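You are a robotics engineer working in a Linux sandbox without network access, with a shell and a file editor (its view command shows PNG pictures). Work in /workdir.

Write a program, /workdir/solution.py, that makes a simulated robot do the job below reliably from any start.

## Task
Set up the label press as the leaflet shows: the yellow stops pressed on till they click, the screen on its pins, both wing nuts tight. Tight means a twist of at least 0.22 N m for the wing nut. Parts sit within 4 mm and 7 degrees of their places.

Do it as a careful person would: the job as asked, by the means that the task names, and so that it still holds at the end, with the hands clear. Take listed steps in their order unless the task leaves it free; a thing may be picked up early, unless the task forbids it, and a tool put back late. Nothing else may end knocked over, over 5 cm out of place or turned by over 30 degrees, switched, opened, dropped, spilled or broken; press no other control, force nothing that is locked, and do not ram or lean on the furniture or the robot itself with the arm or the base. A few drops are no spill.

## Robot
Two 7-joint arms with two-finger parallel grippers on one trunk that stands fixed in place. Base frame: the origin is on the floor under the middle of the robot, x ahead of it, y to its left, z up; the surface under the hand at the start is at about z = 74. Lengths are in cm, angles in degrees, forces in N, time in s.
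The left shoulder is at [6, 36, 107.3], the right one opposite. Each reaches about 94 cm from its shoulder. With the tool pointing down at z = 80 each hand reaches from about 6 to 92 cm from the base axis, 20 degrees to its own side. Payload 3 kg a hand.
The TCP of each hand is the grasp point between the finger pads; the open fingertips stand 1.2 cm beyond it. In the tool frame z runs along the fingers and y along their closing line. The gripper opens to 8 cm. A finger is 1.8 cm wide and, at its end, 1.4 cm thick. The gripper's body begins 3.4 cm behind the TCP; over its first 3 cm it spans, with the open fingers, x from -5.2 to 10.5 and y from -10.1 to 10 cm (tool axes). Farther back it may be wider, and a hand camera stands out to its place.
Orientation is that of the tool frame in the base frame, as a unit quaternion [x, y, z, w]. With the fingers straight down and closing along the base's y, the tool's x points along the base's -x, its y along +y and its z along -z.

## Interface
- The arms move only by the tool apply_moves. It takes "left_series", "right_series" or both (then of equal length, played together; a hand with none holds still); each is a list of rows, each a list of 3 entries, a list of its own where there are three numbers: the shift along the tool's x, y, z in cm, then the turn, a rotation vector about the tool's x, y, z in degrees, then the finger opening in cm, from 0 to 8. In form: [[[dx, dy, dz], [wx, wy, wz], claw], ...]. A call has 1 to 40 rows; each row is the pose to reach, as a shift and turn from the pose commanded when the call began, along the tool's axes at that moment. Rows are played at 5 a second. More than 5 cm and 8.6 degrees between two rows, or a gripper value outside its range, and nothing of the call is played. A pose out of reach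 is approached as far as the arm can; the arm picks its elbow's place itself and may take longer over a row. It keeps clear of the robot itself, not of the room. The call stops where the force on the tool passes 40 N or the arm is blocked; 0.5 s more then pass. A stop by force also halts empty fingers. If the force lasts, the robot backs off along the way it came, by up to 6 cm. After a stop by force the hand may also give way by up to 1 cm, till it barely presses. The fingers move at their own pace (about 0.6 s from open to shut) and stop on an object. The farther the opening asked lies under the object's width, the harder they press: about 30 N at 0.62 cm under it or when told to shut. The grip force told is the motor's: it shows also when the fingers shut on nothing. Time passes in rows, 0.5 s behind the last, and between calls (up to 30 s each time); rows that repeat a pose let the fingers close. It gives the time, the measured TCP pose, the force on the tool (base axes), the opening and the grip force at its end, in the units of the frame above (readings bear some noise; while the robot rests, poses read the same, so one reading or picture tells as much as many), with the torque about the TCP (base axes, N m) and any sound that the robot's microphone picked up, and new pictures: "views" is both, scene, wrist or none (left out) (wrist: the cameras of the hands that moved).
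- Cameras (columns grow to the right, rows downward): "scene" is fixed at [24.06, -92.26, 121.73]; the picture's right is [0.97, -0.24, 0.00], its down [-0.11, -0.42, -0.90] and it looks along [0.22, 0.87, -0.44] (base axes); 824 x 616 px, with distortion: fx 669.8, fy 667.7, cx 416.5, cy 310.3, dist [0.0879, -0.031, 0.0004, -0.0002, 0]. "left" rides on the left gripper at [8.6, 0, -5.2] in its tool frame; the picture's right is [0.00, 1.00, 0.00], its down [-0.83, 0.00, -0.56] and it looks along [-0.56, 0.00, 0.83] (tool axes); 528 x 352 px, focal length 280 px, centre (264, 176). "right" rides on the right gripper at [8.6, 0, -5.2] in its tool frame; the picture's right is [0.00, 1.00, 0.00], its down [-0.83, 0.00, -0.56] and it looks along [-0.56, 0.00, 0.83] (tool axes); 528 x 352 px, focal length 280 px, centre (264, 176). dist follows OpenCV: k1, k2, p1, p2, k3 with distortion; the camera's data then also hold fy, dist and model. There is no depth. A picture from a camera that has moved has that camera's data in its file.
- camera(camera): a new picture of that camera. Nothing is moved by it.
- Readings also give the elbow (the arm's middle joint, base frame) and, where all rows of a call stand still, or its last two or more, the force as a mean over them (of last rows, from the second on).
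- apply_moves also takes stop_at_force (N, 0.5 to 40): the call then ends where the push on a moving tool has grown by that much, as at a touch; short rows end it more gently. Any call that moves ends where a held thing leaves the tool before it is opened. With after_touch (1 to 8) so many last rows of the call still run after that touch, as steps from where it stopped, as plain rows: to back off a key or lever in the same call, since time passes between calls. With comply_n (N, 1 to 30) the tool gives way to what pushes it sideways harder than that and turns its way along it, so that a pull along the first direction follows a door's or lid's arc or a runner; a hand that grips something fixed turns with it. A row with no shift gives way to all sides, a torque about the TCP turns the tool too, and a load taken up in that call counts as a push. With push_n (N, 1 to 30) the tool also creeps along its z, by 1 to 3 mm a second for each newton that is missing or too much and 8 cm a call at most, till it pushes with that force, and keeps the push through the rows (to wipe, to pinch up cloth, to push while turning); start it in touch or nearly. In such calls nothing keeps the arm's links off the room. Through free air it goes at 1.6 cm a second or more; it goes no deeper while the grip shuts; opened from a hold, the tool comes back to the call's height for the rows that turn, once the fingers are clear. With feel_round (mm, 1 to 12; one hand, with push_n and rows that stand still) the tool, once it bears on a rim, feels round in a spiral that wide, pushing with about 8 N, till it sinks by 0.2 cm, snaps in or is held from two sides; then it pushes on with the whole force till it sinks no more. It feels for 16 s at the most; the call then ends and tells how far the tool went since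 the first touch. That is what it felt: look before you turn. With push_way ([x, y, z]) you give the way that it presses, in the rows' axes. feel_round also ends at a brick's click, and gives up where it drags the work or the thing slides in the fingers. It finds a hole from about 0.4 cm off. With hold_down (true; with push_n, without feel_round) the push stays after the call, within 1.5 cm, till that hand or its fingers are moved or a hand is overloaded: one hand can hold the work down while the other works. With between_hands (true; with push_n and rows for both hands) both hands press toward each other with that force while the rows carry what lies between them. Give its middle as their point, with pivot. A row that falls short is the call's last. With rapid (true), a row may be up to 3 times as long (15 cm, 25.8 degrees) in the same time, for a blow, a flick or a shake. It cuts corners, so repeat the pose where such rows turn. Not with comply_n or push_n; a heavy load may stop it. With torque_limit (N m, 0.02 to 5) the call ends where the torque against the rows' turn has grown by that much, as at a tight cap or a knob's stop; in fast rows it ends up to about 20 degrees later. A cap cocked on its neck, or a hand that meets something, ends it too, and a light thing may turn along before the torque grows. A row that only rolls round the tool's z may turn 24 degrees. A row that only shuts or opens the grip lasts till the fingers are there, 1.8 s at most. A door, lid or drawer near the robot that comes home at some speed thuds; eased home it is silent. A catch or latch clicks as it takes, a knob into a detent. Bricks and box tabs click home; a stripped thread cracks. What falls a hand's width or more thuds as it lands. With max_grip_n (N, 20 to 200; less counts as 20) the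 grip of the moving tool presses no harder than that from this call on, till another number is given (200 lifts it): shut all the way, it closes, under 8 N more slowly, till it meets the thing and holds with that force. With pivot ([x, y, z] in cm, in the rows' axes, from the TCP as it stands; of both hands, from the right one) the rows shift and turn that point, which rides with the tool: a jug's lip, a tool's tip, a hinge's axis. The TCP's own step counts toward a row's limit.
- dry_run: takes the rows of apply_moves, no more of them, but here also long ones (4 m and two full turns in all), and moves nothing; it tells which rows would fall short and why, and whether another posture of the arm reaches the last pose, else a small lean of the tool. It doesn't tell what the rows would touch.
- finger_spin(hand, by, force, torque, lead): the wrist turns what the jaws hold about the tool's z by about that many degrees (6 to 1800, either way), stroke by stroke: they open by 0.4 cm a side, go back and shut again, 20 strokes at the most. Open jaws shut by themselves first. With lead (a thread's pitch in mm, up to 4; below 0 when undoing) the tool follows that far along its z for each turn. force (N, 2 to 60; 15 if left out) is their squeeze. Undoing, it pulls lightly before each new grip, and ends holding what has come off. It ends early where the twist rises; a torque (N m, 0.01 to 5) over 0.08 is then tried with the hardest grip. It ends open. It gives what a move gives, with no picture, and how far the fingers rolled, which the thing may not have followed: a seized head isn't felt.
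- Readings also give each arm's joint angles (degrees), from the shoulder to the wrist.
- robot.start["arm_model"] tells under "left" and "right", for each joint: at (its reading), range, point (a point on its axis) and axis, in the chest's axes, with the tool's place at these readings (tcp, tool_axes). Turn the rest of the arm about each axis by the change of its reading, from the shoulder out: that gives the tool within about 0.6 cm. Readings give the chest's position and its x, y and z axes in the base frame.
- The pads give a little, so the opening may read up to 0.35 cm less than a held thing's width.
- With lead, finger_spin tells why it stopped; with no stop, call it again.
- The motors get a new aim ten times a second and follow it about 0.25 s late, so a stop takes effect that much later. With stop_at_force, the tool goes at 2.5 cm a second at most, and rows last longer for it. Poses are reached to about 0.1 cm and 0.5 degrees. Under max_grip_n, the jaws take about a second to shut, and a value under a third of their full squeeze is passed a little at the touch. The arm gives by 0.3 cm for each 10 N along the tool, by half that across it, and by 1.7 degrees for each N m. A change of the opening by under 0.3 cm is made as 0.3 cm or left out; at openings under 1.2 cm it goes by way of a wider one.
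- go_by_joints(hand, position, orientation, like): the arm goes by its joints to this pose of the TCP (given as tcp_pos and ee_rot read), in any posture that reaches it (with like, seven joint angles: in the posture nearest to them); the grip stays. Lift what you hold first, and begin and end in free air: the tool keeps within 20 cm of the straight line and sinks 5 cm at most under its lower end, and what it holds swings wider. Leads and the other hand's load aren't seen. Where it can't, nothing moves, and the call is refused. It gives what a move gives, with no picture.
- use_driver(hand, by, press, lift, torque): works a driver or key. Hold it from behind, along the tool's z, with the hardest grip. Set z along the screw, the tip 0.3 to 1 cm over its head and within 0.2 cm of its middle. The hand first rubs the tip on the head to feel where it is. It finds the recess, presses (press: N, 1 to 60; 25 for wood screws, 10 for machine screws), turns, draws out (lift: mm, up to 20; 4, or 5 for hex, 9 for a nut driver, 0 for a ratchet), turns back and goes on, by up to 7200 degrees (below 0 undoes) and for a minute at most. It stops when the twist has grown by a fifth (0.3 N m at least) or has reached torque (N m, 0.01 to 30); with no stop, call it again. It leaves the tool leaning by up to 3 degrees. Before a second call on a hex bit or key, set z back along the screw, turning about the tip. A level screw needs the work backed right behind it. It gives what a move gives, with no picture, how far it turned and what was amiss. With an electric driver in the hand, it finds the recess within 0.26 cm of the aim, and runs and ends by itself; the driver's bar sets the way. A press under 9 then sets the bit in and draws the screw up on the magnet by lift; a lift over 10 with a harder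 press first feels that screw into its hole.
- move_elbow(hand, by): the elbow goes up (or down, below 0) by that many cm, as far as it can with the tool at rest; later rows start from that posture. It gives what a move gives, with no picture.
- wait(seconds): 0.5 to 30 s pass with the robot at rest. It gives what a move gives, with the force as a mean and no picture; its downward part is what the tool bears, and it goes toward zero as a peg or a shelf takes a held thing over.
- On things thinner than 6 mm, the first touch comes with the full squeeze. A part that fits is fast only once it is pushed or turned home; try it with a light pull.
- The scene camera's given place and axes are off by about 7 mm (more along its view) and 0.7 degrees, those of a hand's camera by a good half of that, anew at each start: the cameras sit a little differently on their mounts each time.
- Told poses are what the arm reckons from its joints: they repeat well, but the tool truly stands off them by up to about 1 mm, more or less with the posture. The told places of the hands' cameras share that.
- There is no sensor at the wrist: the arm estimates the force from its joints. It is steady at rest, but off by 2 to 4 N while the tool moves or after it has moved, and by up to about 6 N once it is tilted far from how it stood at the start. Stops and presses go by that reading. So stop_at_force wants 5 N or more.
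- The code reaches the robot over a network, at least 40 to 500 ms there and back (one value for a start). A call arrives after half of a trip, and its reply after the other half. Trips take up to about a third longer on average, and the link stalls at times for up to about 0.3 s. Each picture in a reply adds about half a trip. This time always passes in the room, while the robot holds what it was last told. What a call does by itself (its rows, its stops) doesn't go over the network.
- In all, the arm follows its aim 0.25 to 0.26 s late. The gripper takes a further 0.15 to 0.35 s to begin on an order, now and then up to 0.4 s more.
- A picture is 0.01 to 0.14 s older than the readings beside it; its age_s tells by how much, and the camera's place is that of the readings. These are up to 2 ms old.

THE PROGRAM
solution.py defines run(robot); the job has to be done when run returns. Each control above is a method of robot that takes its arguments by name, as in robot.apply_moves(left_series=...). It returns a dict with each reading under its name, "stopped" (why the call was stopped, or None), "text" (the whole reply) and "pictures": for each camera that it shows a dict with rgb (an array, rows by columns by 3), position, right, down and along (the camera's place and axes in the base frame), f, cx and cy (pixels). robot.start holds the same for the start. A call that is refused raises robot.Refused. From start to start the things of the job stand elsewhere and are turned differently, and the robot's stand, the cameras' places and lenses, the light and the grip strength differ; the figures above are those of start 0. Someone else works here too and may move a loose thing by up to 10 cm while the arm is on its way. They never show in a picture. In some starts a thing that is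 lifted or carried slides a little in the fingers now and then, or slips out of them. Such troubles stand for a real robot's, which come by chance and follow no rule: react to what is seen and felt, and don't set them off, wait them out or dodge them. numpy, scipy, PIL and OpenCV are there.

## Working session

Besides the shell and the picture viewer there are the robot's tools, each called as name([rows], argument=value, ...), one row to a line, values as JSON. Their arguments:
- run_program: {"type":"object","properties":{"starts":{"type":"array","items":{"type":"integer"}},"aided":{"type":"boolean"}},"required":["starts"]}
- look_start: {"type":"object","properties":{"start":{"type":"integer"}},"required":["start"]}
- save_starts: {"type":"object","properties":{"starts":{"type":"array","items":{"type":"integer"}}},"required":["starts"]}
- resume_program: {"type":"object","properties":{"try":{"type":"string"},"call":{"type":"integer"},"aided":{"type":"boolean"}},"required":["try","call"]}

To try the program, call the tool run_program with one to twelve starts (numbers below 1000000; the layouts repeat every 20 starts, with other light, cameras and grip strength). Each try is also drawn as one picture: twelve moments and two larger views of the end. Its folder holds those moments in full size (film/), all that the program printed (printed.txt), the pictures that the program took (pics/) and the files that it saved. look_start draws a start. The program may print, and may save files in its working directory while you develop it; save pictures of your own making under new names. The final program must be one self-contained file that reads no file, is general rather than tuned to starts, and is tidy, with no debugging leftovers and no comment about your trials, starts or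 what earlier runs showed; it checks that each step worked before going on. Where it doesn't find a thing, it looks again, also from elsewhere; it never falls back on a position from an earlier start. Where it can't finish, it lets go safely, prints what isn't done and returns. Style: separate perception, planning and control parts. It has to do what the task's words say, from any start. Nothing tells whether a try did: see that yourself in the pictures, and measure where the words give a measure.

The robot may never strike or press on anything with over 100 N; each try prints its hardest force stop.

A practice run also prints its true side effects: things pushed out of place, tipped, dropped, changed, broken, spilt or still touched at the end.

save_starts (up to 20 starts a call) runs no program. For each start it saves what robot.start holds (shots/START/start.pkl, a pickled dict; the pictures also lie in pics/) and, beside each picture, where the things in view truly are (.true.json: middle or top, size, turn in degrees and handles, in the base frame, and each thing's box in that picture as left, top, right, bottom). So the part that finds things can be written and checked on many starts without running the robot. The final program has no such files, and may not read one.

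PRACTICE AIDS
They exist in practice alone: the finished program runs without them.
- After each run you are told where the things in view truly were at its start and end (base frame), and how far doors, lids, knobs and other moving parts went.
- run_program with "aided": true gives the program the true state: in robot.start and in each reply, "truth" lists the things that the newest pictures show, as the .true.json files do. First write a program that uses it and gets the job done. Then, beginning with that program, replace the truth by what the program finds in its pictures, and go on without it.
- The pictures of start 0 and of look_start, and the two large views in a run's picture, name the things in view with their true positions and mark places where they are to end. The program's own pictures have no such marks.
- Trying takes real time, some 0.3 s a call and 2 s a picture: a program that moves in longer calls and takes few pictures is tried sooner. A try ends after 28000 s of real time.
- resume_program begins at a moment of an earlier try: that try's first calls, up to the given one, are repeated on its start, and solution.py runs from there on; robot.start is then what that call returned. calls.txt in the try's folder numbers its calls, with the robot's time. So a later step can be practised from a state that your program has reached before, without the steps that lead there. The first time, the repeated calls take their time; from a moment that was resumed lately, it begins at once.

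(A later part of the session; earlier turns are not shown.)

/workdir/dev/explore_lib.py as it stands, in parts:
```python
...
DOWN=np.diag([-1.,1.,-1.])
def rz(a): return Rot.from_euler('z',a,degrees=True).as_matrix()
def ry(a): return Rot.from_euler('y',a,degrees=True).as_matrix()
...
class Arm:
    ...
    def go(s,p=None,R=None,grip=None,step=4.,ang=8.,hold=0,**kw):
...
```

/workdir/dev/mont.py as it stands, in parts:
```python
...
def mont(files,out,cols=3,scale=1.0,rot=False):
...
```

```bash
mkdir -p /workdir/src; cd /workdir; cat > src/00_head.py <<'E'
"""Sets up the label press as its leaflet shows.

Lengths are in cm, angles in degrees, forces in N. Poses are 4 x 4 matrices.
The file has five parts: geometry, the kit's dimensions, perception, planning and control.
"""
import itertools
from dataclasses import dataclass, field

import cv2
import numpy as np
from scipy import ndimage
from scipy.spatial.transform import Rotation

E
cat > src/10_geometry.py <<'E'

# ======================================================================================
# Geometry
# ======================================================================================

UP = np.array([0.0, 0.0, 1.0])


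def shift(x=0.0, y=0.0, z=0.0):
    pose = np.eye(4)
    pose[:3, 3] = x, y, z
    return pose


def turn(x=0.0, y=0.0, z=0.0):
    """The pose that turns by this rotation vector."""
    pose = np.eye(4)
    pose[:3, :3] = cv2.Rodrigues(np.radians([float(x), float(y), float(z)]))[0]
    return pose


def flat_pose(x, y, z, yaw=0.0):
    return shift(x, y, z) @ turn(z=yaw)


def inverse(pose):
    result = np.eye(4)
    result[:3, :3] = pose[:3, :3].T
    result[:3, 3] = -pose[:3, :3].T @ pose[:3, 3]
    return result


def carry(pose, points):
    return np.asarray(points, float) @ pose[:3, :3].T + pose[:3, 3]


def rotation_vector(pose):
    return Rotation.from_matrix(pose[:3, :3]).as_rotvec(degrees=True)


def heading(vector):
    return np.degrees(np.arctan2(vector[1], vector[0]))


def wrap(angle, period=360.0):
    return (angle + period / 2) % period - period / 2


def unit(vector):
    return vector / np.linalg.norm(vector, axis=-1, keepdims=True)


def circle(radius, count):
    angles = np.linspace(0, 2 * np.pi, count, endpoint=False)
    return radius * np.c_[np.cos(angles), np.sin(angles)]


def line_samples(start, end, spacing):
    """Points along a line, clear of its ends, with their directions."""
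    count = int(np.clip(np.linalg.norm(end - start) / spacing + 0.37, 3, 24))
    steps = (np.arange(count)[:, None] + 0.75) / (count + 0.5)
    return np.c_[start + steps * (end - start), np.tile(unit(end - start), (count, 1))]


def ring_samples(x, y, z, radius, spacing):
    """Points round a level circle, with their directions."""
    way = circle(1.0, int(np.clip(2 * np.pi * radius / spacing + 0.37, 12, 48)))
    level = np.zeros(len(way))
    return np.c_[way * radius + (x, y), level + z, -way[:, 1], way[:, 0], level]


class Prism:
    """A convex, anticlockwise polygon drawn out along the z axis of its own frame."""

    def __init__(self, polygon, low, high, frame=np.eye(4)):
        self.polygon, self.low, self.high, self.frame = np.array(polygon, float), low, high, frame
        sides = unit(np.roll(self.polygon, -1, axis=0) - self.polygon)
        outward = np.c_[sides[:, 1], -sides[:, 0]]
        normals = np.vstack([np.c_[outward, np.zeros(len(sides))], UP, -UP])
        offsets = np.r_[(outward * self.polygon).sum(1), high, -low]
        self.normals = normals @ frame[:3, :3].T
        self.offsets = offsets + self.normals @ frame[:3, 3]
        self.corners = carry(frame, [(x, y, z) for z in (low, high) for x, y in self.polygon])

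    def distance(self, points):
        """Signed distance, never more than the true one."""
        return (points @ self.normals.T - self.offsets).max(-1)

    def hides(self, points, eye):
        """Which points lie behind or inside the prism for this eye."""
        depth = points @ self.normals.T - self.offsets + 0.015
        rate = (eye - points) @ self.normals.T
        crossing = -depth / np.where(np.abs(rate) < 1e-9, 1e-9, rate)
        enters = np.where(rate < 0, crossing, 0).max(1)
        leaves = np.where(rate >= 0, crossing, 1).min(1)
        return np.maximum(enters, 0) < leaves

    def outline(self, eye, spacing):
        count = len(self.polygon)
        bottom, top = self.corners[:count], self.corners[count:]
        pairs = [*zip(bottom, np.roll(bottom, -1, axis=0)), *zip(top, np.roll(top, -1, axis=0))]
        if count == 4:
            pairs += zip(bottom, top)
        return np.vstack([line_samples(a, b, spacing) for a, b in pairs])


class Cylinder(Prism):
    def __init__(self, x, y, radius, low, high):
        super().__init__(circle(radius, 16) + (x, y), low, high)
        self.centre, self.radius = np.array([x, y]), radius

    def outline(self, eye, spacing):
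        parts = [ring_samples(*self.centre, z, self.radius, spacing) for z in (self.low, self.high)]
        away = eye[:2] - self.centre
        spread = np.arccos(min(1.0, self.radius / (np.linalg.norm(away) + 1e-9)))
        for angle in np.arctan2(away[1], away[0]) + np.array([spread, -spread]):
            foot = self.centre + self.radius * np.array([np.cos(angle), np.sin(angle)])
            parts.append(line_samples(np.r_[foot, self.low], np.r_[foot, self.high], spacing))
        return np.vstack(parts)


def box(xs, ys, zs):
    (x0, x1), (y0, y1) = sorted(xs), sorted(ys)
    return Prism([(x0, y0), (x1, y0), (x1, y1), (x0, y1)], *zs)


class Shape:
    """Solids, and the rims (x, y, z, radius) of their holes."""

    def __init__(self, solids, rims=(), spacing=0.3):
        self.solids, self.rims, self.spacing = list(solids), list(rims), spacing
        self.corners = np.vstack([solid.corners for solid in self.solids])

    def outline(self, eye):
        """Points on the edges, each with its direction."""
        return np.vstack([solid.outline(eye, self.spacing) for solid in self.solids]
                         + [ring_samples(*rim, self.spacing / 2) for rim in self.rims])

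    def hides(self, points, eye):
        return np.any([solid.hides(points, eye) for solid in self.solids], axis=0)

    def distance(self, points):
        return np.min([solid.distance(points) for solid in self.solids], axis=0)

E
cat > dev/edge0.py <<'E'
# early edge matcher for measuring the kit
import sys,pickle
exec(open('/workdir/src/00_head.py').read()); exec(open('/workdir/src/10_geometry.py').read())
np.set_printoptions(precision=3,suppress=True,linewidth=160)
class V:
    def __init__(s,p,side,d=None):
        s.rgb=p['rgb']; s.side=side
        s.T=np.eye(4); R=np.c_[p['right'],p['down'],p['along']]; s.T[:3,:3]=Rotation.from_matrix(R).as_matrix(); s.T[:3,3]=p['position']
        s.f=p['f']; s.c=np.array([p['cx'],p['cy']])-0.5
        g=np.sqrt(s.rgb.astype(np.float32)+8); m=g.mean(2,keepdims=True)
        s.feat=cv2.GaussianBlur((m+2.0*(g-m)).astype(np.float32),(0,0),0.6)
        s.mask=np.zeros(s.rgb.shape[:2],np.uint8)
        cv2.fillPoly(s.mask,[np.array([[0,352],[0,330],[90,262],[100,235],[170,235],[175,352]]),np.array([[528,352],[528,330],[438,262],[428,235],[355,235],[350,352]])],1)
        if d is not None: s.tcp=np.array(d[side+'_tcp_pos']); s.q=d[side+'_joint angles']
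def proj(f,c,P): return c+f*P[:,:2]/P[:,2:]
def match(v,T,shape,rad,others=()):
    eye=inverse(T)[:3,3]; S=shape.outline(eye)
    P=carry(T,S[:,:3]); ok=P[:,2]>2; P[~ok,2]=1
    p=proj(v.f,v.c,P); t=proj(v.f,v.c,P+0.01*S[:,3:]@T[:3,:3].T)-p
    ok&=(p>4).all(1)&(p<[523,347]).all(1)&(np.linalg.norm(t,axis=1)>0.01*v.f/P[:,2]*0.25)
    idx=np.nonzero(ok)[0]
    idx=idx[~shape.hides(S[idx,:3],eye)]
    idx=idx[v.mask[p[idx,1].astype(int),p[idx,0].astype(int)]==0]
    if len(idx)==0: return idx,np.zeros((0,2)),np.zeros((0,2)),np.zeros(0)
    p=p[idx]; t=unit(t[idx]); n=np.c_[-t[:,1],t[:,0]]
    o=np.arange(-rad-1,rad+1.01,0.5)
    prof=0
    for k in (-1,0,1):
        g=(p[:,None]+k*t[:,None]+o[None,:,None]*n[:,None]).astype(np.float32)
        prof=prof+cv2.remap(v.feat,g[...,0],g[...,1],cv2.INTER_CUBIC,borderMode=cv2.BORDER_REPLICATE)/3
    G=np.linalg.norm(prof[:,2:]-prof[:,:-2],axis=2); o=o[1:-1]
    pk=(G[:,1:-1]>=G[:,2:])&(G[:,1:-1]>G[:,:-2])
    sc=np.where(pk,G[:,1:-1]*np.exp(-0.5*(o[1:-1]/(0.6*rad))**2),0)
    k=sc.argmax(1)+1; r=np.arange(len(k)); a,b,c=G[r,k-1],G[r,k],G[r,k+1]
    off=o[k]+0.25*(a-c)/np.minimum(a-2*b+c,-1e-6)
    w=np.clip((b-0.35)/1.2,0,1)*(sc.max(1)>0)
    return idx,n,p+np.clip(off,-rad,rad)[:,None]*n,w
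def solve(x0,setup,sig,radii,verbose=True,scale=None):
    x=x0.copy(); sig=np.array(sig,float); free=np.nonzero(sig>0)[0]
    for rad in radii:
        items=setup(x); M=[match(v,T,sh,rad) for v,T,sh,f in items]
        def res(x):
            out=[]
            for (v,T,sh,f),(idx,n,q,w) in zip(setup(x),M):
                S=sh.outline(inverse(T)[:3,3])
                out.append(((proj(f,v.c,carry(T,S[idx,:3]))-q)*n).sum(1))
            return np.concatenate(out)
        w0=np.concatenate([m[3] for m in M]); r0=res(x)
        J=np.array([(res(x+1e-4*np.eye(len(x))[i])-r0)/1e-4 for i in free]).T
        dx=np.zeros(len(free))
        for it in range(8):
            r=r0+J@dx; w=w0/(1+(r/max(0.5,rad*0.25))**2)**2
            A=J.T@(J*w[:,None])+np.diag(1/sig[free]**2); b=J.T@(w*r0)+(x-x0)[free]/sig[free]**2
            dx=-np.linalg.solve(A,b)
        x[free]+=dx
        if verbose: print(rad,len(r),'med',np.median(np.abs(r[w0>0.5])).round(3),'inl',np.mean(np.abs(r[w0>0.5])<1).round(3))
    return x,M
def draw(v,T,shape,scale=2,M=None):
    im=cv2.resize(v.rgb[:,:,::-1],None,fx=scale,fy=scale,interpolation=cv2.INTER_CUBIC)
    eye=inverse(T)[:3,3]; S=shape.outline(eye); S=S[~shape.hides(S[:,:3],eye)]; P=carry(T,S[:,:3]); P=P[P[:,2]>1]
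    for p in proj(v.f,v.c,P):
        if np.abs(p).max()<2000: cv2.circle(im,tuple(((p+.5)*scale*16-8).astype(int)),16,(0,255,0),-1,cv2.LINE_AA,4)
    return im
E
cat > dev/fit_press.py <<'E'
exec(open('/workdir/dev/edge0.py').read())
sys.path.insert(0,'/workdir/dev'); from mont import mont
log=pickle.load(open('/workdir/runs/006_start0/log.pkl','rb'))
views=[V(d['pictures'][s],s,d) for s,d in log[:29]]
D=dict(bx=12.5,by=15.5,bz=1.2,pr=0.3,pz=2.1,ax=1.0,ay=3.7,b_x=0.5,cx=-5.1,dx=-4.55,ex=-7.3,fx=-10.1,fy=5.0,
 rx0=7.05,rx1=12.0,ry=8.3,rz0=3.0,rz1=5.4,lx0=5.0,ly=8.3,lz0=3.0,lz1=3.4,lpx=6.0,lpy=3.5,lpz=4.6,lpr=0.28,sx=7.95,sy=5.1,sz=6.9,sr=0.3,
 tx=17.2,ty=2.4,tz0=3.6,tz1=4.0,px=14.8,pz2=7.4,pr2=0.4,hx0=-8.6,hx1=2.1,hy0=-14.1,hy1=-10.9,hz=4.0,ix0=-7.9,ix1=1.4,iy0=-12.95,iy1=-12.05,
 gx=-3.1,gy=12.4,gr=3.05,gi=2.75,gz=2.0,kx0=9.65,kx1=12.3,ky0=8.6,ky1=9.9,kz=5.4,wx=11.5,wy=14.5,wr=0.4)
K=list(D)
import functools
@functools.lru_cache(8)
def press(t):
    d=type('o',(),dict(zip(K,t)))
    pins=[(d.ax,d.ay),(d.b_x,0),(d.cx,d.ay),(d.dx,0),(d.ex,0),(d.fx,d.fy),(d.fx,-d.fy)]
    s=[box((-d.bx,d.bx),(-d.by,d.by),(0,d.bz))]+[Cylinder(x,y,d.pr,d.bz,d.pz) for x,y in pins]
    s+=[box((d.rx0,d.rx1),(-d.ry,d.ry),(d.rz0,d.rz1)),box((d.lx0,d.rx0),(-d.ly,d.ly),(d.lz0,d.lz1)),box((d.rx1,d.tx),(-d.ty,d.ty),(d.tz0,d.tz1)),Cylinder(d.px,0,d.pr2,d.tz1,d.pz2)]
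    for g in (1,-1):
        s+=[Cylinder(d.lpx,g*d.lpy,d.lpr,d.lz1,d.lpz),Cylinder(d.sx,g*d.sy,d.sr,d.rz1,d.sz),box((d.kx0,d.kx1),(g*d.ky0,g*d.ky1),(d.bz,d.kz))]
    s+=[box((d.hx0,d.hx1),(d.hy0,d.hy1),(d.bz,d.hz)),box((d.ix0,d.ix1),(d.iy0,d.iy1),(d.bz,d.hz)),Cylinder(d.gx,d.gy,d.gr,d.bz,d.gz)]
    return Shape(s,[(d.gx,d.gy,d.gz,d.gi)]+[(a*d.wx,b*d.wy,d.bz,d.wr) for a in (1,-1) for b in (1,-1)],0.8)
MOUNT=np.eye(4); MOUNT[:3,:3]=Rotation.from_matrix(np.array([[0,1,0],[-0.8262,0,-0.5633],[-0.5633,0,0.8262]]).T).as_matrix(); MOUNT[:3,3]=8.62,0,-5.25
mode=sys.argv[1]
if mode=='tcp':
    for v in views:
        v.T[:3,3]=v.tcp+(v.T@inverse(MOUNT))[:3,:3]@MOUNT[:3,3]
n=len(views)
def setup(x):
    sh=press(tuple(x[22:22+len(K)])); out=[]
    for i,v in enumerate(views):
        o=0 if v.side=='right' else 11
        e=x[22+len(K)+3*i:][:3]
        P=flat_pose(*(x[o:o+3]+e),x[o+3]); C=v.T@shift(*x[o+4:o+7])@turn(*x[o+7:o+10])
        out.append((v,inverse(C)@P,sh,v.f+x[o+10]))
    return out
h=[43.5,-2.9,74,0,0,0,0,0,0,0,0]
x=np.r_[h,h,list(D.values()),np.zeros(3*n)]
s=[3,3,1,3,.5,.5,.5,1,1,1,0]
x,M=solve(x,setup,np.r_[s,s,np.zeros(len(K)+3*n)],[12,8,6,4,3])
print(x[:11],x[11:22])
s[-1]=3
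x,M=solve(x,setup,np.r_[s,s,np.full(len(K),0.3),np.zeros(3*n)],[4,3,3,2])
print(x[:11],x[11:22]); print({k:round(float(a),2) for k,a in zip(K,x[22:])})
pickle.dump(x,open('/tmp/x_%s.pkl'%mode,'wb'))
it=setup(x); mont([draw(*it[i][:3])[::-1,::-1].copy() for i in (1,9,11,22)],'/tmp/m.png',2,0.85)
E
time python3 dev/fit_press.py cam
```

```text
12 17111 med 1.953 inl 0.312
8 17034 med 1.1 inl 0.467
6 16990 med 0.939 inl 0.524
4 16991 med 0.81 inl 0.58
3 17009 med 0.729 inl 0.621
[43.951 -2.922 74.375 -0.071 -0.081  0.472 -0.047 -0.349 -0.012  0.278  0.   ] [43.852 -3.108 73.802  0.187 -0.139 -0.042 -0.025  0.874 -0.169 -0.068  0.   ]
4 17014 med 0.492 inl 0.732
3 17064 med 0.435 inl 0.782
3 17050 med 0.421 inl 0.801
2 17060 med 0.387 inl 0.846
[44.051 -2.909 74.301 -0.017 -0.089  0.438  0.059 -0.399  0.029  0.217  0.959] [44.005 -3.179 74.202  0.217 -0.304 -0.293 -0.251  0.287  0.053 -0.067  0.197]
{'bx': 12.58, 'by': 15.4, 'bz': 1.2, 'pr': 0.31, 'pz': 2.16, 'ax': 0.84, 'ay': 3.68, 'b_x': 0.35, 'cx': -5.15, 'dx': -4.66, 'ex': -7.46, 'fx': -10.13, 'fy': 4.99, 'rx0': 6.9, 'rx1': 11.77, 'ry': 8.16, 'rz0': 3.09, 'rz1': 5.47, 'lx0': 4.82, 'ly': 8.15, 'lz0': 3.07, 'lz1': 3.51, 'lpx': 5.84, 'lpy': 3.49, 'lpz': 4.57, 'lpr': 0.27, 'sx': 7.85, 'sy': 4.99, 'sz': 6.87, 'sr': 0.28, 'tx': 16.77, 'ty': 2.36, 'tz0': 3.82, 'tz1': 4.29, 'px': 14.45, 'pz2': 7.57, 'pr2': 0.39, 'hx0': -8.51, 'hx1': 2.21, 'hy0': -14.06, 'hy1': -10.91, 'hz': 3.67, 'ix0': -7.73, 'ix1': 1.44, 'iy0': -12.92, 'iy1': -12.07, 'gx': -3.19, 'gy': 12.29, 'gr': 3.01, 'gi': 2.79, 'gz': 2.08, 'kx0': 9.67, 'kx1': 12.34, 'ky0': 8.55, 'ky1': 9.79, 'kz': 5.23, 'wx': 11.44, 'wy': 14.32, 'wr': 0.4}
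real	1m7.386s
user	1m7.631s
sys	0m0.301s
```

View /tmp/m.png

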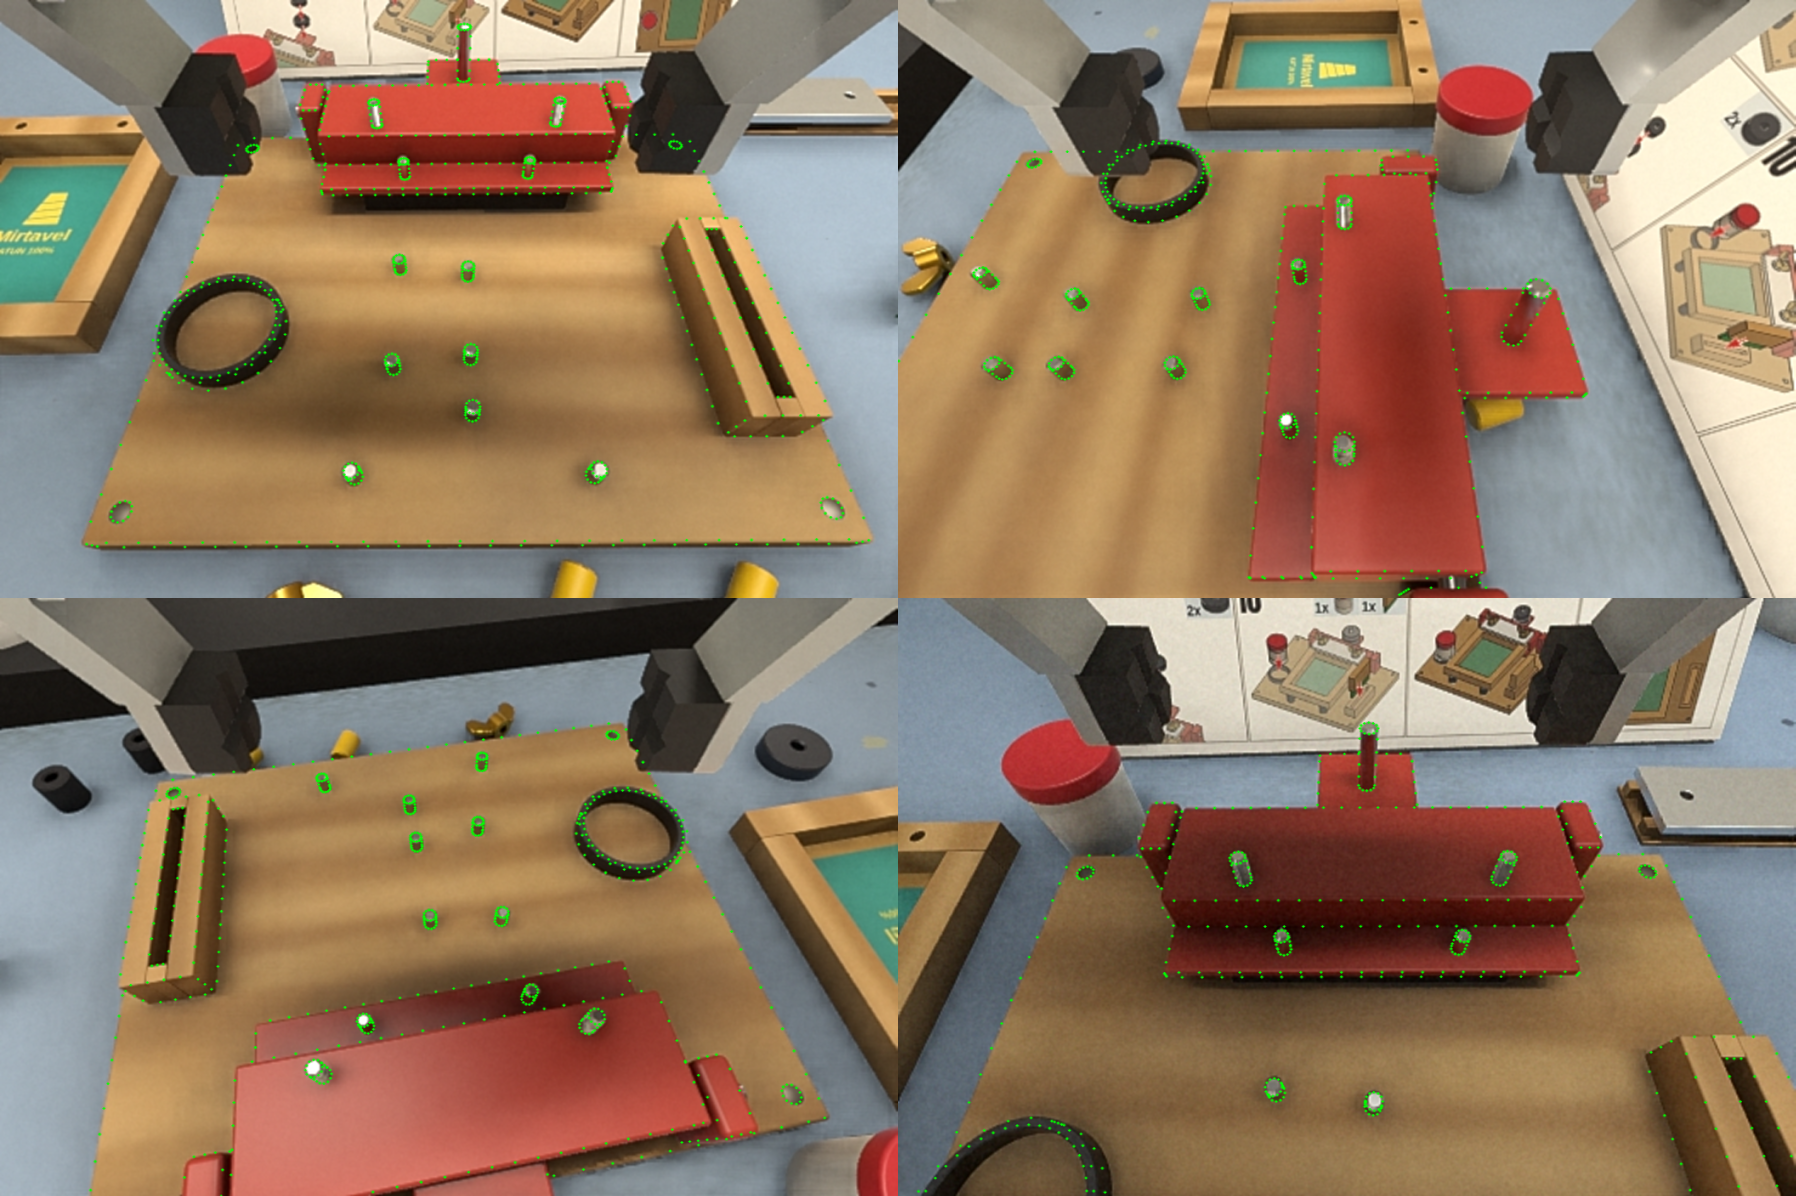

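```bash
cd /workdir; python3 - <<'E'
s=open('dev/fit_press.py').read()
a=s.index('D=dict('); b=s.index('K=list(D)')
D={'bx': 12.6, 'by': 15.45, 'bz': 1.2, 'pr': 0.31, 'pz': 2.16, 'ax': 0.84, 'ay': 3.68, 'b_x': 0.35, 'cx': -5.15, 'dx': -4.66, 'ex': -7.46, 'fx': -10.13, 'fy': 4.99, 'rx0': 6.9, 'rx1': 11.77, 'ry': 8.16, 'rz0': 3.09, 'rz1': 5.47, 'lx0': 4.82, 'ly': 8.15, 'lz0': 3.07, 'lz1': 3.51, 'lpx': 5.84, 'lpy': 3.49, 'lpz': 4.57, 'lpr': 0.27, 'sx': 7.85, 'sy': 4.99, 'sz': 6.87, 'sr': 0.28, 'tx': 16.77, 'ty': 2.36, 'tz0': 3.82, 'tz1': 4.29, 'px': 14.45, 'pz2': 7.57, 'pr2': 0.39, 'hx0': -8.51, 'hx1': 2.21, 'hy0': -14.06, 'hy1': -10.91, 'hz': 3.67, 'ix0': -7.73, 'ix1': 1.44, 'iy0': -12.92, 'iy1': -12.07, 'gx': -3.19, 'gy': 12.29, 'gr': 3.01, 'gi': 2.7, 'gz': 2.08, 'kx0': 9.67, 'kx1': 12.34, 'ky0': 8.55, 'ky1': 9.79, 'kz': 5.23, 'wx': 11.44, 'wy': 14.32, 'wr': 0.4}
for k in D:
    if 'z' in k: D[k]=round(D[k]+0.3,2)
s=s[:a]+'D='+repr(D)+'\n'+s[b:]
s=s.replace('h=[43.5,-2.9,74,0,0,0,0,0,0,0,0]','h=[44,-2.9,74,0,-0.09,0.44,0.06,-0.4,0.03,0.2,0];h2=[44,-3.1,74,0.2,-0.3,-0.29,-0.25,0.29,0.05,-0.07,0]').replace('np.r_[h,h,','np.r_[h,h2,').replace('[12,8,6,4,3]','[6,4,3]')
s=s.replace("pickle.dump(x,","""x,M=solve(x,setup,np.r_[s,s,np.full(len(K),0.3),np.full(3*n,0.02)],[3,2,2,2,2])
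print(x[:11],x[11:22]); print({k:round(float(a),2) for k,a in zip(K,x[22:])}); print(x[22+len(K):].reshape(-1,3).T)
pickle.dump(x,""").replace('[4,3,3,2]','[4,3]')
s=s.replace("it=setup(x); mont","#")
open('dev/fit_press.py','w').write(s)
E
export OMP_NUM_THREADS=1; (python3 dev/fit_press.py cam > /tmp/o1 &  python3 dev/fit_press.py tcp > /tmp/o2; wait); cat /tmp/o1; echo; cat /tmp/o2
```

```text
6 17038 med 0.502 inl 0.721
4 17022 med 0.452 inl 0.771
3 17021 med 0.431 inl 0.8
[44.048 -2.91  74.013 -0.041 -0.096  0.456  0.111 -0.364  0.045  0.25   0.   ] [44.015 -3.175 73.942  0.191 -0.317 -0.277 -0.311  0.294  0.104 -0.017  0.   ]
4 17023 med 0.443 inl 0.787
3 17034 med 0.41 inl 0.811
[44.049 -2.907 74.182 -0.029 -0.089  0.442  0.072 -0.386  0.029  0.231  0.941] [44.018 -3.178 74.118  0.197 -0.323 -0.288 -0.294  0.269  0.102 -0.031  0.224]
{'bx': 12.59, 'by': 15.4, 'bz': 1.32, 'pr': 0.31, 'pz': 2.28, 'ax': 0.83, 'ay': 3.68, 'b_x': 0.34, 'cx': -5.14, 'dx': -4.66, 'ex': -7.45, 'fx': -10.13, 'fy': 4.98, 'rx0': 6.89, 'rx1': 11.77, 'ry': 8.16, 'rz0': 3.25, 'rz1': 5.58, 'lx0': 4.83, 'ly': 8.16, 'lz0': 3.18, 'lz1': 3.61, 'lpx': 5.83, 'lpy': 3.49, 'lpz': 4.69, 'lpr': 0.27, 'sx': 7.85, 'sy': 4.99, 'sz': 7.0, 'sr': 0.28, 'tx': 16.76, 'ty': 2.37, 'tz0': 4.02, 'tz1': 4.41, 'px': 14.44, 'pz2': 7.68, 'pr2': 0.39, 'hx0': -8.51, 'hx1': 2.21, 'hy0': -14.06, 'hy1': -10.91, 'hz': 3.78, 'ix0': -7.73, 'ix1': 1.45, 'iy0': -12.92, 'iy1': -12.07, 'gx': -3.18, 'gy': 12.24, 'gr': 3.02, 'gi': 2.75, 'gz': 2.32, 'kx0': 9.7, 'kx1': 12.34, 'ky0': 8.54, 'ky1': 9.79, 'kz': 5.34, 'wx': 11.44, 'wy': 14.31, 'wr': 0.4}
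3 17070 med 0.327 inl 0.824
2 17020 med 0.278 inl 0.853
2 17008 med 0.266 inl 0.854
2 16999 med 0.264 inl 0.857
2 17002 med 0.26 inl 0.856
[44.036 -2.908 74.206 -0.068 -0.082  0.452  0.138 -0.359  0.012  0.255 -0.197] [44.008 -3.173 74.144  0.216 -0.303 -0.334 -0.332  0.161  0.057 -0.06   0.444]
{'bx': 12.61, 'by': 15.38, 'bz': 1.34, 'pr': 0.34, 'pz': 2.28, 'ax': 0.86, 'ay': 3.69, 'b_x': 0.35, 'cx': -5.14, 'dx': -4.64, 'ex': -7.44, 'fx': -10.13, 'fy': 4.99, 'rx0': 6.91, 'rx1': 11.8, 'ry': 8.18, 'rz0': 3.21, 'rz1': 5.55, 'lx0': 4.84, 'ly': 8.17, 'lz0': 3.16, 'lz1': 3.6, 'lpx': 5.85, 'lpy': 3.5, 'lpz': 4.66, 'lpr': 0.27, 'sx': 7.85, 'sy': 4.99, 'sz': 6.98, 'sr': 0.29, 'tx': 16.78, 'ty': 2.37, 'tz0': 3.97, 'tz1': 4.41, 'px': 14.45, 'pz2': 7.68, 'pr2': 0.39, 'hx0': -8.51, 'hx1': 2.22, 'hy0': -14.06, 'hy1': -10.9, 'hz': 3.76, 'ix0': -7.74, 'ix1': 1.46, 'iy0': -12.93, 'iy1': -12.07, 'gx': -3.15, 'gy': 12.18, 'gr': 3.06, 'gi': 2.76, 'gz': 2.47, 'kx0': 9.83, 'kx1': 12.38, 'ky0': 8.55, 'ky1': 9.84, 'kz': 5.27, 'wx': 11.44, 'wy': 14.3, 'wr': 0.4}
[[ 0.006 -0.015 -0.022 -0.01   0.003 -0.005  0.013  0.004 -0.012 -0.007  0.004  0.027 -0.027  0.005  0.012  0.008  0.029 -0.017  0.001  0.024  0.019 -0.013
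  -0.008 -0.02   0.022  0.003 -0.014 -0.011 -0.002]
 [-0.005  0.004  0.003  0.015  0.    -0.025 -0.008 -0.026  0.031 -0.013 -0.011  0.027 -0.007  0.017 -0.     0.016 -0.015  0.    -0.004 -0.001  0.002 -0.002
  -0.016 -0.002  0.008 -0.021  0.027  0.004  0.   ]
 [ 0.001  0.008  0.005 -0.011 -0.01   0.013  0.013 -0.006 -0.01  -0.002 -0.015 -0.022  0.002  0.002  0.02   0.012  0.003 -0.011  0.008  0.023 -0.012  0.026
  -0.027  0.025 -0.033 -0.009  0.001 -0.     0.006]]

6 17041 med 0.568 inl 0.684
4 17025 med 0.461 inl 0.77
3 17025 med 0.442 inl 0.793
[44.184 -2.955 73.971  0.023 -0.115  0.411  0.142 -0.366  0.094  0.191  0.   ] [44.011 -3.19  73.856  0.143 -0.29  -0.326 -0.282  0.269  0.124  0.033  0.   ]
4 17027 med 0.44 inl 0.778
3 17010 med 0.372 inl 0.822
[44.184 -2.955 74.091  0.035 -0.114  0.425  0.166 -0.345  0.088  0.176 -0.353] [44.073 -3.105 73.992  0.159 -0.186 -0.29  -0.339  0.217  0.066 -0.007  1.124]
{'bx': 12.59, 'by': 15.4, 'bz': 1.4, 'pr': 0.31, 'pz': 2.35, 'ax': 0.83, 'ay': 3.68, 'b_x': 0.34, 'cx': -5.16, 'dx': -4.67, 'ex': -7.46, 'fx': -10.14, 'fy': 4.99, 'rx0': 6.91, 'rx1': 11.79, 'ry': 8.16, 'rz0': 3.28, 'rz1': 5.65, 'lx0': 4.85, 'ly': 8.16, 'lz0': 3.23, 'lz1': 3.66, 'lpx': 5.82, 'lpy': 3.49, 'lpz': 4.76, 'lpr': 0.25, 'sx': 7.86, 'sy': 4.99, 'sz': 7.07, 'sr': 0.28, 'tx': 16.77, 'ty': 2.37, 'tz0': 4.06, 'tz1': 4.49, 'px': 14.45, 'pz2': 7.76, 'pr2': 0.39, 'hx0': -8.52, 'hx1': 2.22, 'hy0': -14.05, 'hy1': -10.91, 'hz': 3.86, 'ix0': -7.74, 'ix1': 1.45, 'iy0': -12.92, 'iy1': -12.07, 'gx': -3.15, 'gy': 12.02, 'gr': 2.93, 'gi': 2.59, 'gz': 2.54, 'kx0': 9.7, 'kx1': 12.35, 'ky0': 8.54, 'ky1': 9.81, 'kz': 5.41, 'wx': 11.45, 'wy': 14.31, 'wr': 0.4}
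3 16987 med 0.278 inl 0.861
2 16919 med 0.235 inl 0.884
2 16908 med 0.223 inl 0.894
2 16898 med 0.213 inl 0.896
2 16891 med 0.212 inl 0.897
[44.17  -2.959 74.117 -0.012 -0.097  0.416  0.147 -0.358  0.043  0.206 -0.513] [44.201 -2.884 74.118  0.147  0.055 -0.139 -0.236  0.197  0.007  0.002 -0.815]
{'bx': 12.62, 'by': 15.39, 'bz': 1.41, 'pr': 0.34, 'pz': 2.35, 'ax': 0.86, 'ay': 3.7, 'b_x': 0.36, 'cx': -5.15, 'dx': -4.65, 'ex': -7.45, 'fx': -10.15, 'fy': 5.0, 'rx0': 6.92, 'rx1': 11.82, 'ry': 8.19, 'rz0': 3.24, 'rz1': 5.62, 'lx0': 4.85, 'ly': 8.18, 'lz0': 3.22, 'lz1': 3.66, 'lpx': 5.86, 'lpy': 3.5, 'lpz': 4.73, 'lpr': 0.27, 'sx': 7.86, 'sy': 5.0, 'sz': 7.05, 'sr': 0.29, 'tx': 16.78, 'ty': 2.36, 'tz0': 4.03, 'tz1': 4.5, 'px': 14.46, 'pz2': 7.76, 'pr2': 0.39, 'hx0': -8.53, 'hx1': 2.22, 'hy0': -14.08, 'hy1': -10.92, 'hz': 3.83, 'ix0': -7.75, 'ix1': 1.46, 'iy0': -12.94, 'iy1': -12.08, 'gx': -3.15, 'gy': 12.01, 'gr': 2.93, 'gi': 2.58, 'gz': 2.53, 'kx0': 9.84, 'kx1': 12.39, 'ky0': 8.57, 'ky1': 9.85, 'kz': 5.34, 'wx': 11.45, 'wy': 14.31, 'wr': 0.4}
[[ 0.013 -0.016 -0.013 -0.005 -0.005  0.001  0.01   0.002 -0.012  0.001  0.019  0.025 -0.036  0.003  0.01  -0.004  0.02  -0.008 -0.007  0.026  0.012 -0.024
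  -0.009 -0.005 -0.002 -0.009  0.002  0.003  0.007]
 [-0.012  0.001 -0.026  0.003  0.022  0.012  0.015 -0.022  0.017 -0.028 -0.001  0.033 -0.024  0.023  0.009 -0.005 -0.007 -0.002 -0.007 -0.012  0.006 -0.001
  -0.01   0.009  0.005  0.01  -0.032  0.011  0.014]
 [ 0.006 -0.001  0.019 -0.011 -0.015  0.006  0.007 -0.008 -0.005 -0.015 -0.018  0.007 -0.001  0.008  0.011  0.    -0.005  0.008  0.007  0.005 -0.001  0.009
  -0.023 -0.01   0.006  0.019 -0.01   0.003  0.003]]
```

```bash
cd /workdir; cat > dev/fit_press2.py <<'E'
src=open('/workdir/dev/fit_press.py').read()
sys_argv=__import__('sys').argv; sys_argv[1:]=['tcp']
exec(src[:src.index('h=[44')])
x=pickle.load(open('/tmp/x_tcp.pkl','rb'))
Ts=[it[1] for it in setup(x)]; d=x[22:22+len(K)].copy(); d0=d.copy()
def resid(v,T,sh,m):
    idx,n,q,w=m; S=sh.outline(inverse(T)[:3,3]); return ((proj(v.f,v.c,carry(T,S[idx,:3]))-q)*n).sum(1)
def mv(T,e): return shift(*e[:3])@turn(*e[3:])@T
fix=[K.index(k) for k in ('fy','sy','lpy')]; d[fix]=5,5,3.5; d0=d.copy()
for rad in (5,4,3,3,2,2,2,2):
    sh=press(tuple(d)); shs=[press.__wrapped__(tuple(d+1e-4*e)) for e in np.eye(len(d))]
    N=6*len(views)+len(d); A=np.zeros((N,N)); b=np.zeros(N); allr=[]; H=[]
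    for i,v in enumerate(views):
        for k in range(3):
            m=match(v,Ts[i],sh,rad); r=resid(v,Ts[i],sh,m)
            Jp=np.array([(resid(v,mv(Ts[i],1e-4*e),sh,m)-r)/1e-4 for e in np.eye(6)]).T
            w=m[3]/(1+(r/max(0.6,rad*.3))**2)**2
            if k<2: Ts[i]=mv(Ts[i],-np.linalg.solve(Jp.T@(Jp*w[:,None]),Jp.T@(w*r)))
        Js=np.array([(resid(v,Ts[i],s,m)-r)/1e-4 for s in shs]).T; Js[np.abs(Js)>200]=0
        J=np.c_[Jp,Js]; ix=np.r_[6*i:6*i+6,6*len(views):N]
        A[np.ix_(ix,ix)]+=J.T@(J*w[:,None]); b[ix]+=J.T@(w*r); allr.append(r[m[3]>.5]); H.append(Jp.T@(Jp*w[:,None]))
    sg=np.full(len(d),0.3); sg[fix]=0.001
    A[6*len(views):,6*len(views):]+=np.diag(1/sg**2); b[6*len(views):]+=(d-d0)/sg**2
    dx=-np.linalg.solve(A,b); d+=dx[6*len(views):]
    Ts=[mv(T,dx[6*i:6*i+6]) for i,T in enumerate(Ts)]
    print(rad,np.median(np.abs(np.concatenate(allr))))
print({k:round(float(a),2) for k,a in zip(K,d)})
pickle.dump((Ts,H,d),open('/tmp/pnp.pkl','wb'))
mont([draw(views[i],Ts[i],press(tuple(d)),3)[::-1,::-1].copy() for i in (2,8)],'/tmp/m.png',1,0.9)
E
cat > dev/handeye.py <<'E'
exec(open('/workdir/dev/edge0.py').read())
from scipy.optimize import least_squares
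log=pickle.load(open('/workdir/runs/006_start0/log.pkl','rb'))
Ts,H,d=pickle.load(open('/tmp/pnp.pkl','rb'))
MOUNT=np.eye(4); MOUNT[:3,:3]=Rotation.from_matrix(np.array([[0,1,0],[-0.8262,0,-0.5633],[-0.5633,0,0.8262]]).T).as_matrix(); MOUNT[:3,3]=8.62,0,-5.25
for mode in ('cam','tcp'):
  views=[V(d['pictures'][s],s,d) for s,d in log[:29]]
  if mode=='tcp':
    for v in views: v.T[:3,3]=v.tcp+(v.T@inverse(MOUNT))[:3,:3]@MOUNT[:3,3]
  for ids in (range(19),range(19,29)):
    def errs(x):
        P=shift(*x[:3])@turn(x[10],x[11],x[3]); out=[]
        for i in ids:
            T=Ts[i].copy(); T[:3,3]*=1+x[12]
            E=T@inverse(inverse(views[i].T@shift(*x[4:7])@turn(*x[7:10]))@P); out.append(np.r_[E[:3,3],rotation_vector(E)])
        return np.array(out)
    r=least_squares(lambda x:(errs(x)*[1,1,1,.5,.5,.5]).ravel(),[44,-3,74]+[0]*10)
    print(mode,r.x); e=errs(r.x); print(' rms',np.sqrt((e**2).mean(0)),'max',np.abs(e).max(0))
E
time python3 dev/fit_press2.py; python3 dev/handeye.py
```

```text
5 0.23578567057846977
4 0.2528266459703452
3 0.24888552725315435
3 0.241536512970919
2 0.22860363125801467
2 0.21712335944175556
2 0.2112485468387463
2 0.20615214109420674
{'bx': 12.61, 'by': 15.4, 'bz': 1.43, 'pr': 0.33, 'pz': 2.38, 'ax': 0.86, 'ay': 3.7, 'b_x': 0.36, 'cx': -5.15, 'dx': -4.65, 'ex': -7.46, 'fx': -10.15, 'fy': 5.0, 'rx0': 6.93, 'rx1': 11.82, 'ry': 8.19, 'rz0': 3.21, 'rz1': 5.64, 'lx0': 4.86, 'ly': 8.18, 'lz0': 3.24, 'lz1': 3.67, 'lpx': 5.86, 'lpy': 3.5, 'lpz': 4.74, 'lpr': 0.27, 'sx': 7.88, 'sy': 5.0, 'sz': 7.06, 'sr': 0.28, 'tx': 16.8, 'ty': 2.37, 'tz0': 4.0, 'tz1': 4.48, 'px': 14.47, 'pz2': 7.76, 'pr2': 0.39, 'hx0': -8.52, 'hx1': 2.23, 'hy0': -14.08, 'hy1': -10.92, 'hz': 3.86, 'ix0': -7.75, 'ix1': 1.46, 'iy0': -12.94, 'iy1': -12.08, 'gx': -3.15, 'gy': 12.01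, 'gr': 2.93, 'gi': 2.58, 'gz': 2.57, 'kx0': 9.84, 'kx1': 12.39, 'ky0': 8.56, 'ky1': 9.85, 'kz': 5.36, 'wx': 11.45, 'wy': 14.32, 'wr': 0.4}
cam [44.031 -2.913 74.161 -0.083 -0.079  0.456  0.051 -0.395  0.003  0.277  0.025 -0.105 -0.   ]
 rms [0.022 0.035 0.026 0.075 0.055 0.034] max [0.055 0.079 0.05  0.172 0.111 0.068]
cam [44.205 -2.819 74.129  0.035  0.078 -0.157 -0.267  0.098 -0.014  0.132  0.055 -0.107 -0.001]
 rms [0.019 0.026 0.027 0.069 0.045 0.045] max [0.035 0.046 0.053 0.134 0.076 0.073]
tcp [44.167 -2.961 74.123 -0.062 -0.083  0.412  0.078 -0.396  0.012  0.258  0.025 -0.107 -0.   ]
 rms [0.03  0.033 0.021 0.074 0.054 0.034] max [0.054 0.079 0.039 0.173 0.111 0.067]
tcp [44.178 -2.868 74.039  0.016  0.086 -0.213 -0.276  0.094 -0.025  0.147  0.055 -0.113  0.   ]
 rms [0.02  0.026 0.024 0.068 0.044 0.044] max [0.045 0.044 0.049 0.13  0.07  0.07 ]
real	1m44.244s
user	2m4.197s
sys	0m0.254s
```

View /tmp/m.png

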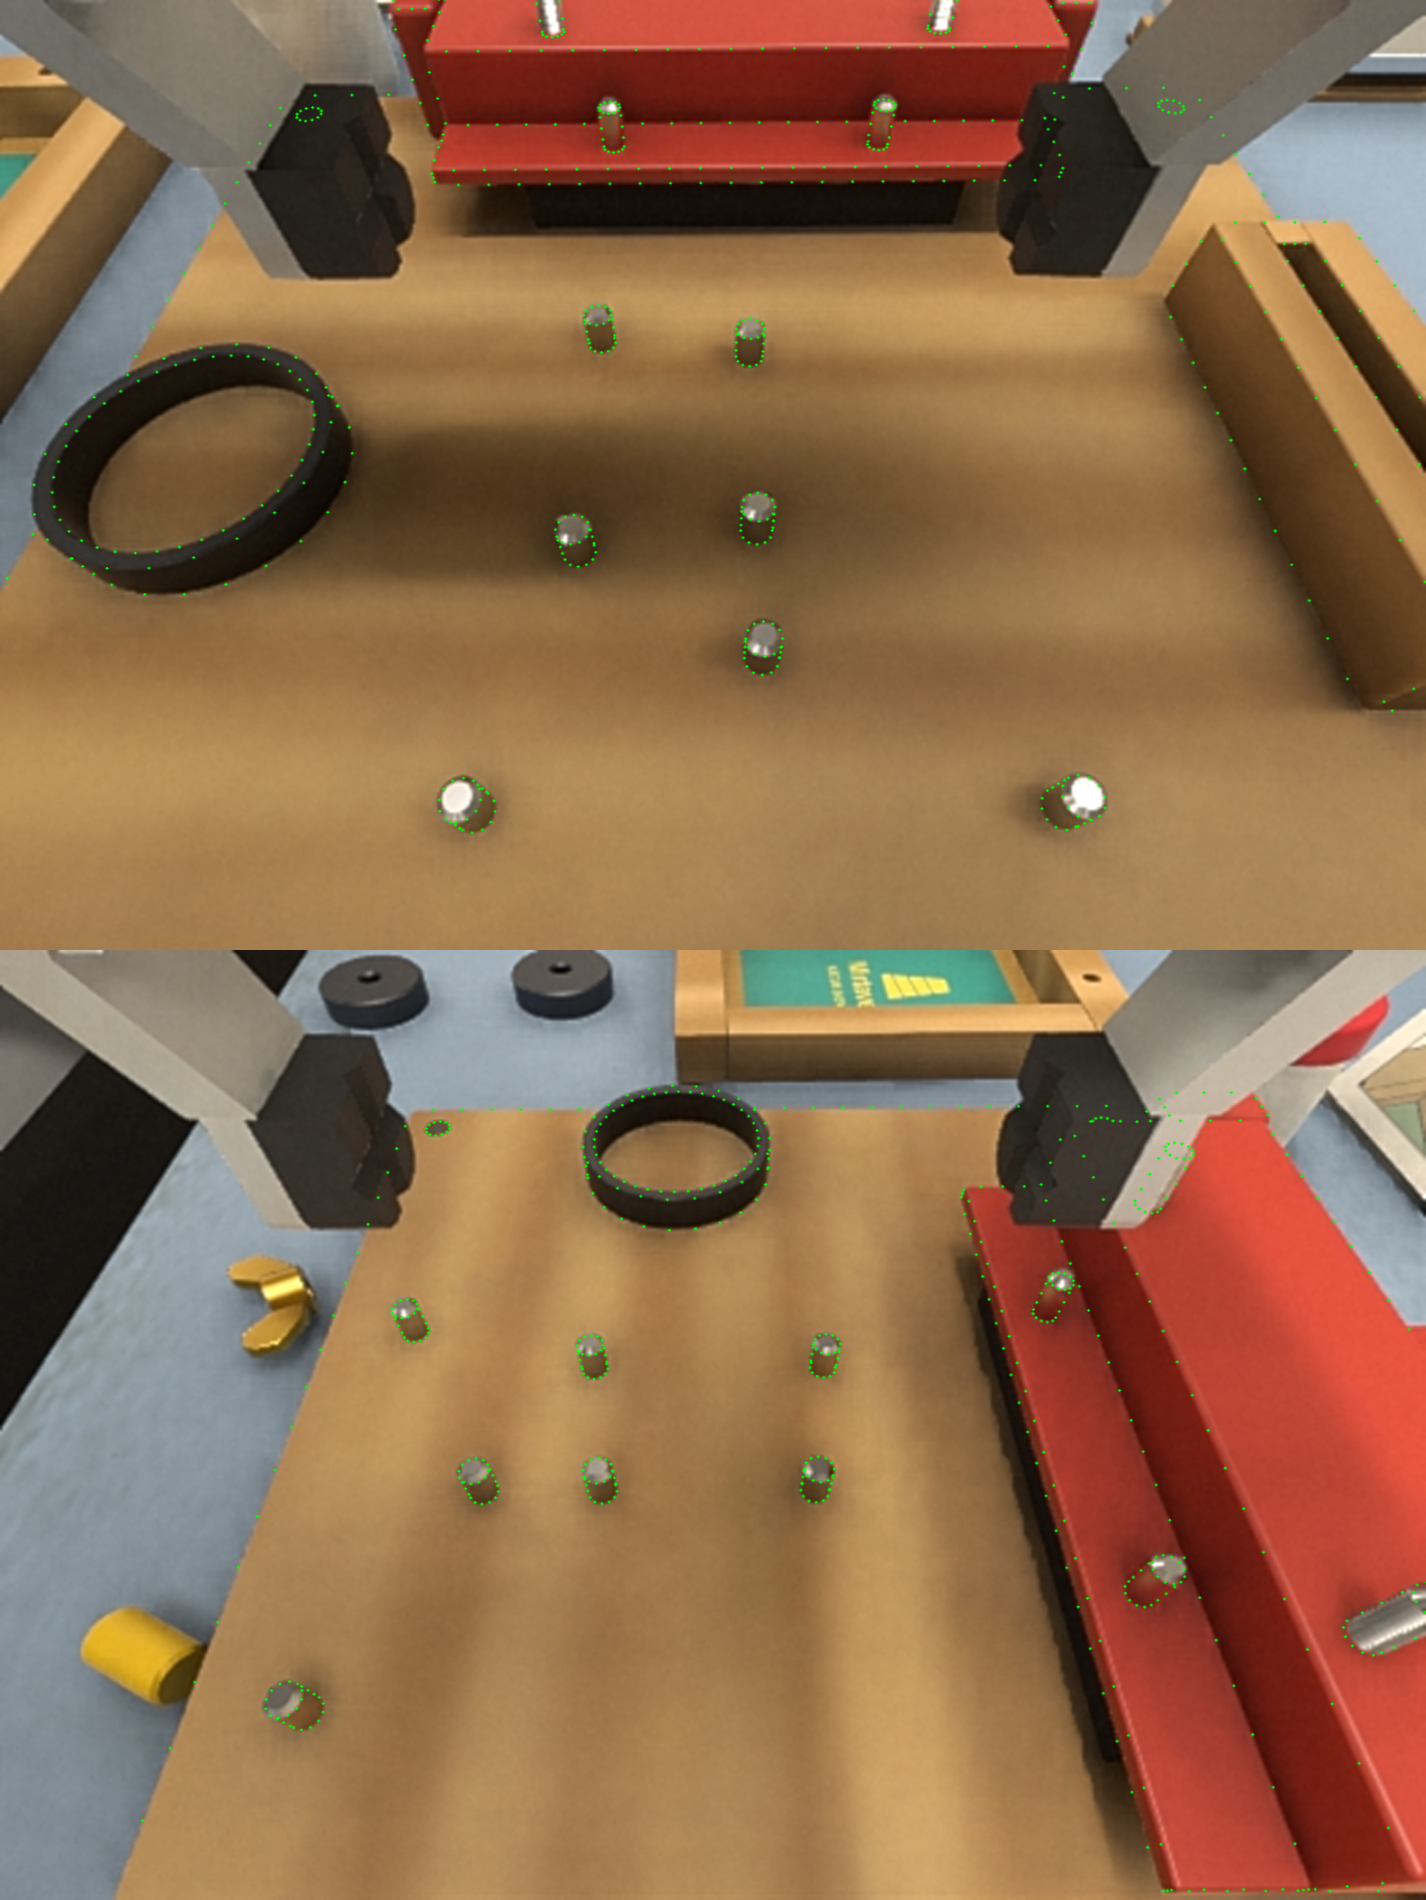

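```bash
cd /workdir; cat >> dev/explore_lib.py <<'E'
def hd(a): return np.array([np.cos(np.radians(a)),np.sin(np.radians(a)),0])
def brief(A,d,tag=''):
    s=A.side
    extra=[l for l in d['text'].split('\n') if not l.startswith(('left','right','chest','t:'))]
    print(tag,'t',d['t'],'p',A.p,'f',A.f,'tq',d[s+'_ft_torque'],'gap',A.gap,'gf',d[s+'_gripper_force'],extra)
E
cat > solution.py <<'E'
import sys,os,time,pickle
sys.path.insert(0,'/workdir/dev')
def run(robot):
    from explore_lib import Arm,np,rz,ry,rx,DOWN,hd,brief
    R=Arm(robot,'right'); L=Arm(robot,'left')
    L.go([45,45,105])
    def g(tag,*a,**k): d=R.go(*a,**k); brief(R,d,tag); return d
    # wing nut: tip it upright where it lies
    c=np.array([31.8,-45.5,74.7]); psi=-155+360
    R.go([40,-40,95]); R.go([36,-45,90],rz(100)@DOWN); R.go([33,-45,85],rz(190)@DOWN)
    t=c+hd(psi)*0.55
    g('pre',t+[0,0,5],rz(psi)@ry(-0)@DOWN,grip=5.5,views='wrist')
    R.go([36,-45,90],rz(100)@DOWN); R.go([36,-45,90],rz(0)@DOWN)
    # stop
    c=np.array([29.7,-13.3,74.7]); psi=144
    R.go([32,-13,88],rz(70)@DOWN,grip=2.3)
    t=c+hd(psi)*0.8; t[2]=75.4
    g('pre',t+[0,0,4],rz(psi)@DOWN,views='wrist')
    g('down',t,step=0.4,stop_at_force=6)
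    g('grip',grip=0.8,hold=4,views='wrist')
    g('up',t+[0,0,7],step=2,views='wrist')
    s=np.array([33,-33,75.42]); 
    R.go(s+[0,0,7],rz(-60+130)@DOWN); R.go(s+[0,0,7],rz(-90)@DOWN)
    g('set',s,step=0.5,stop_at_force=6)
    g('open',grip=3,hold=4,views='wrist')
    R.go(s+[0,0,5])
    c=s-hd(-90)*0.8; c[2]=74.7
    Rm=rz(-90)@ry(48)@DOWN
    t=c+hd(-90)*0.5; t[2]=75.62
    g('tilt',t+[0,0,4],Rm,views='both')
    g('down',t,step=0.4,stop_at_force=6,views='wrist')
    g('grip',grip=0.8,hold=4,views='wrist')
    R.go(t+[0,0,5],step=2)
    Rm2=rz(-90)@ry(-42)@DOWN
    g('flip',t+[0,0,5],Rm2,views='both')
    rel=Rm2@Rm.T@(c-t)
    t2=np.array([c[0],c[1],75.1])-rel; print(t2)
    R.go(t2+[0,0,0.5])
    g('set',t2-[0,0,0.3],step=0.06,stop_at_force=5,views='both')
    g('open',grip=3,hold=4,views='wrist')
    R.go(t2+[0,0,5],step=2)
    g('look',[c[0],c[1],79.5],rz(0)@DOWN,views='wrist')
    g('down',[c[0],c[1],76.3],step=0.4,stop_at_force=6)
    g('grip',grip=0.8,hold=4,views='wrist')
    R.go([c[0],c[1],86],step=2)
    pin=np.array([42.02+3,-2.96+3.7,0])
    R.go(pin+[0,0,86]); g('over',pin+[0,0,79.3],views='wrist',hold=2)
    g('touch',pin+[0,0,77.6],step=0.08,stop_at_force=5,views='wrist')
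    for n in (5,10,15,20,25,30):
        g('push%d'%n,hold=8,push_n=n); R.cp=R.p.copy()
    g('open',grip=3,hold=4,views='wrist')
    g('up',pin+[0,0,84],views='wrist')
E

```

```text
(no output)
```

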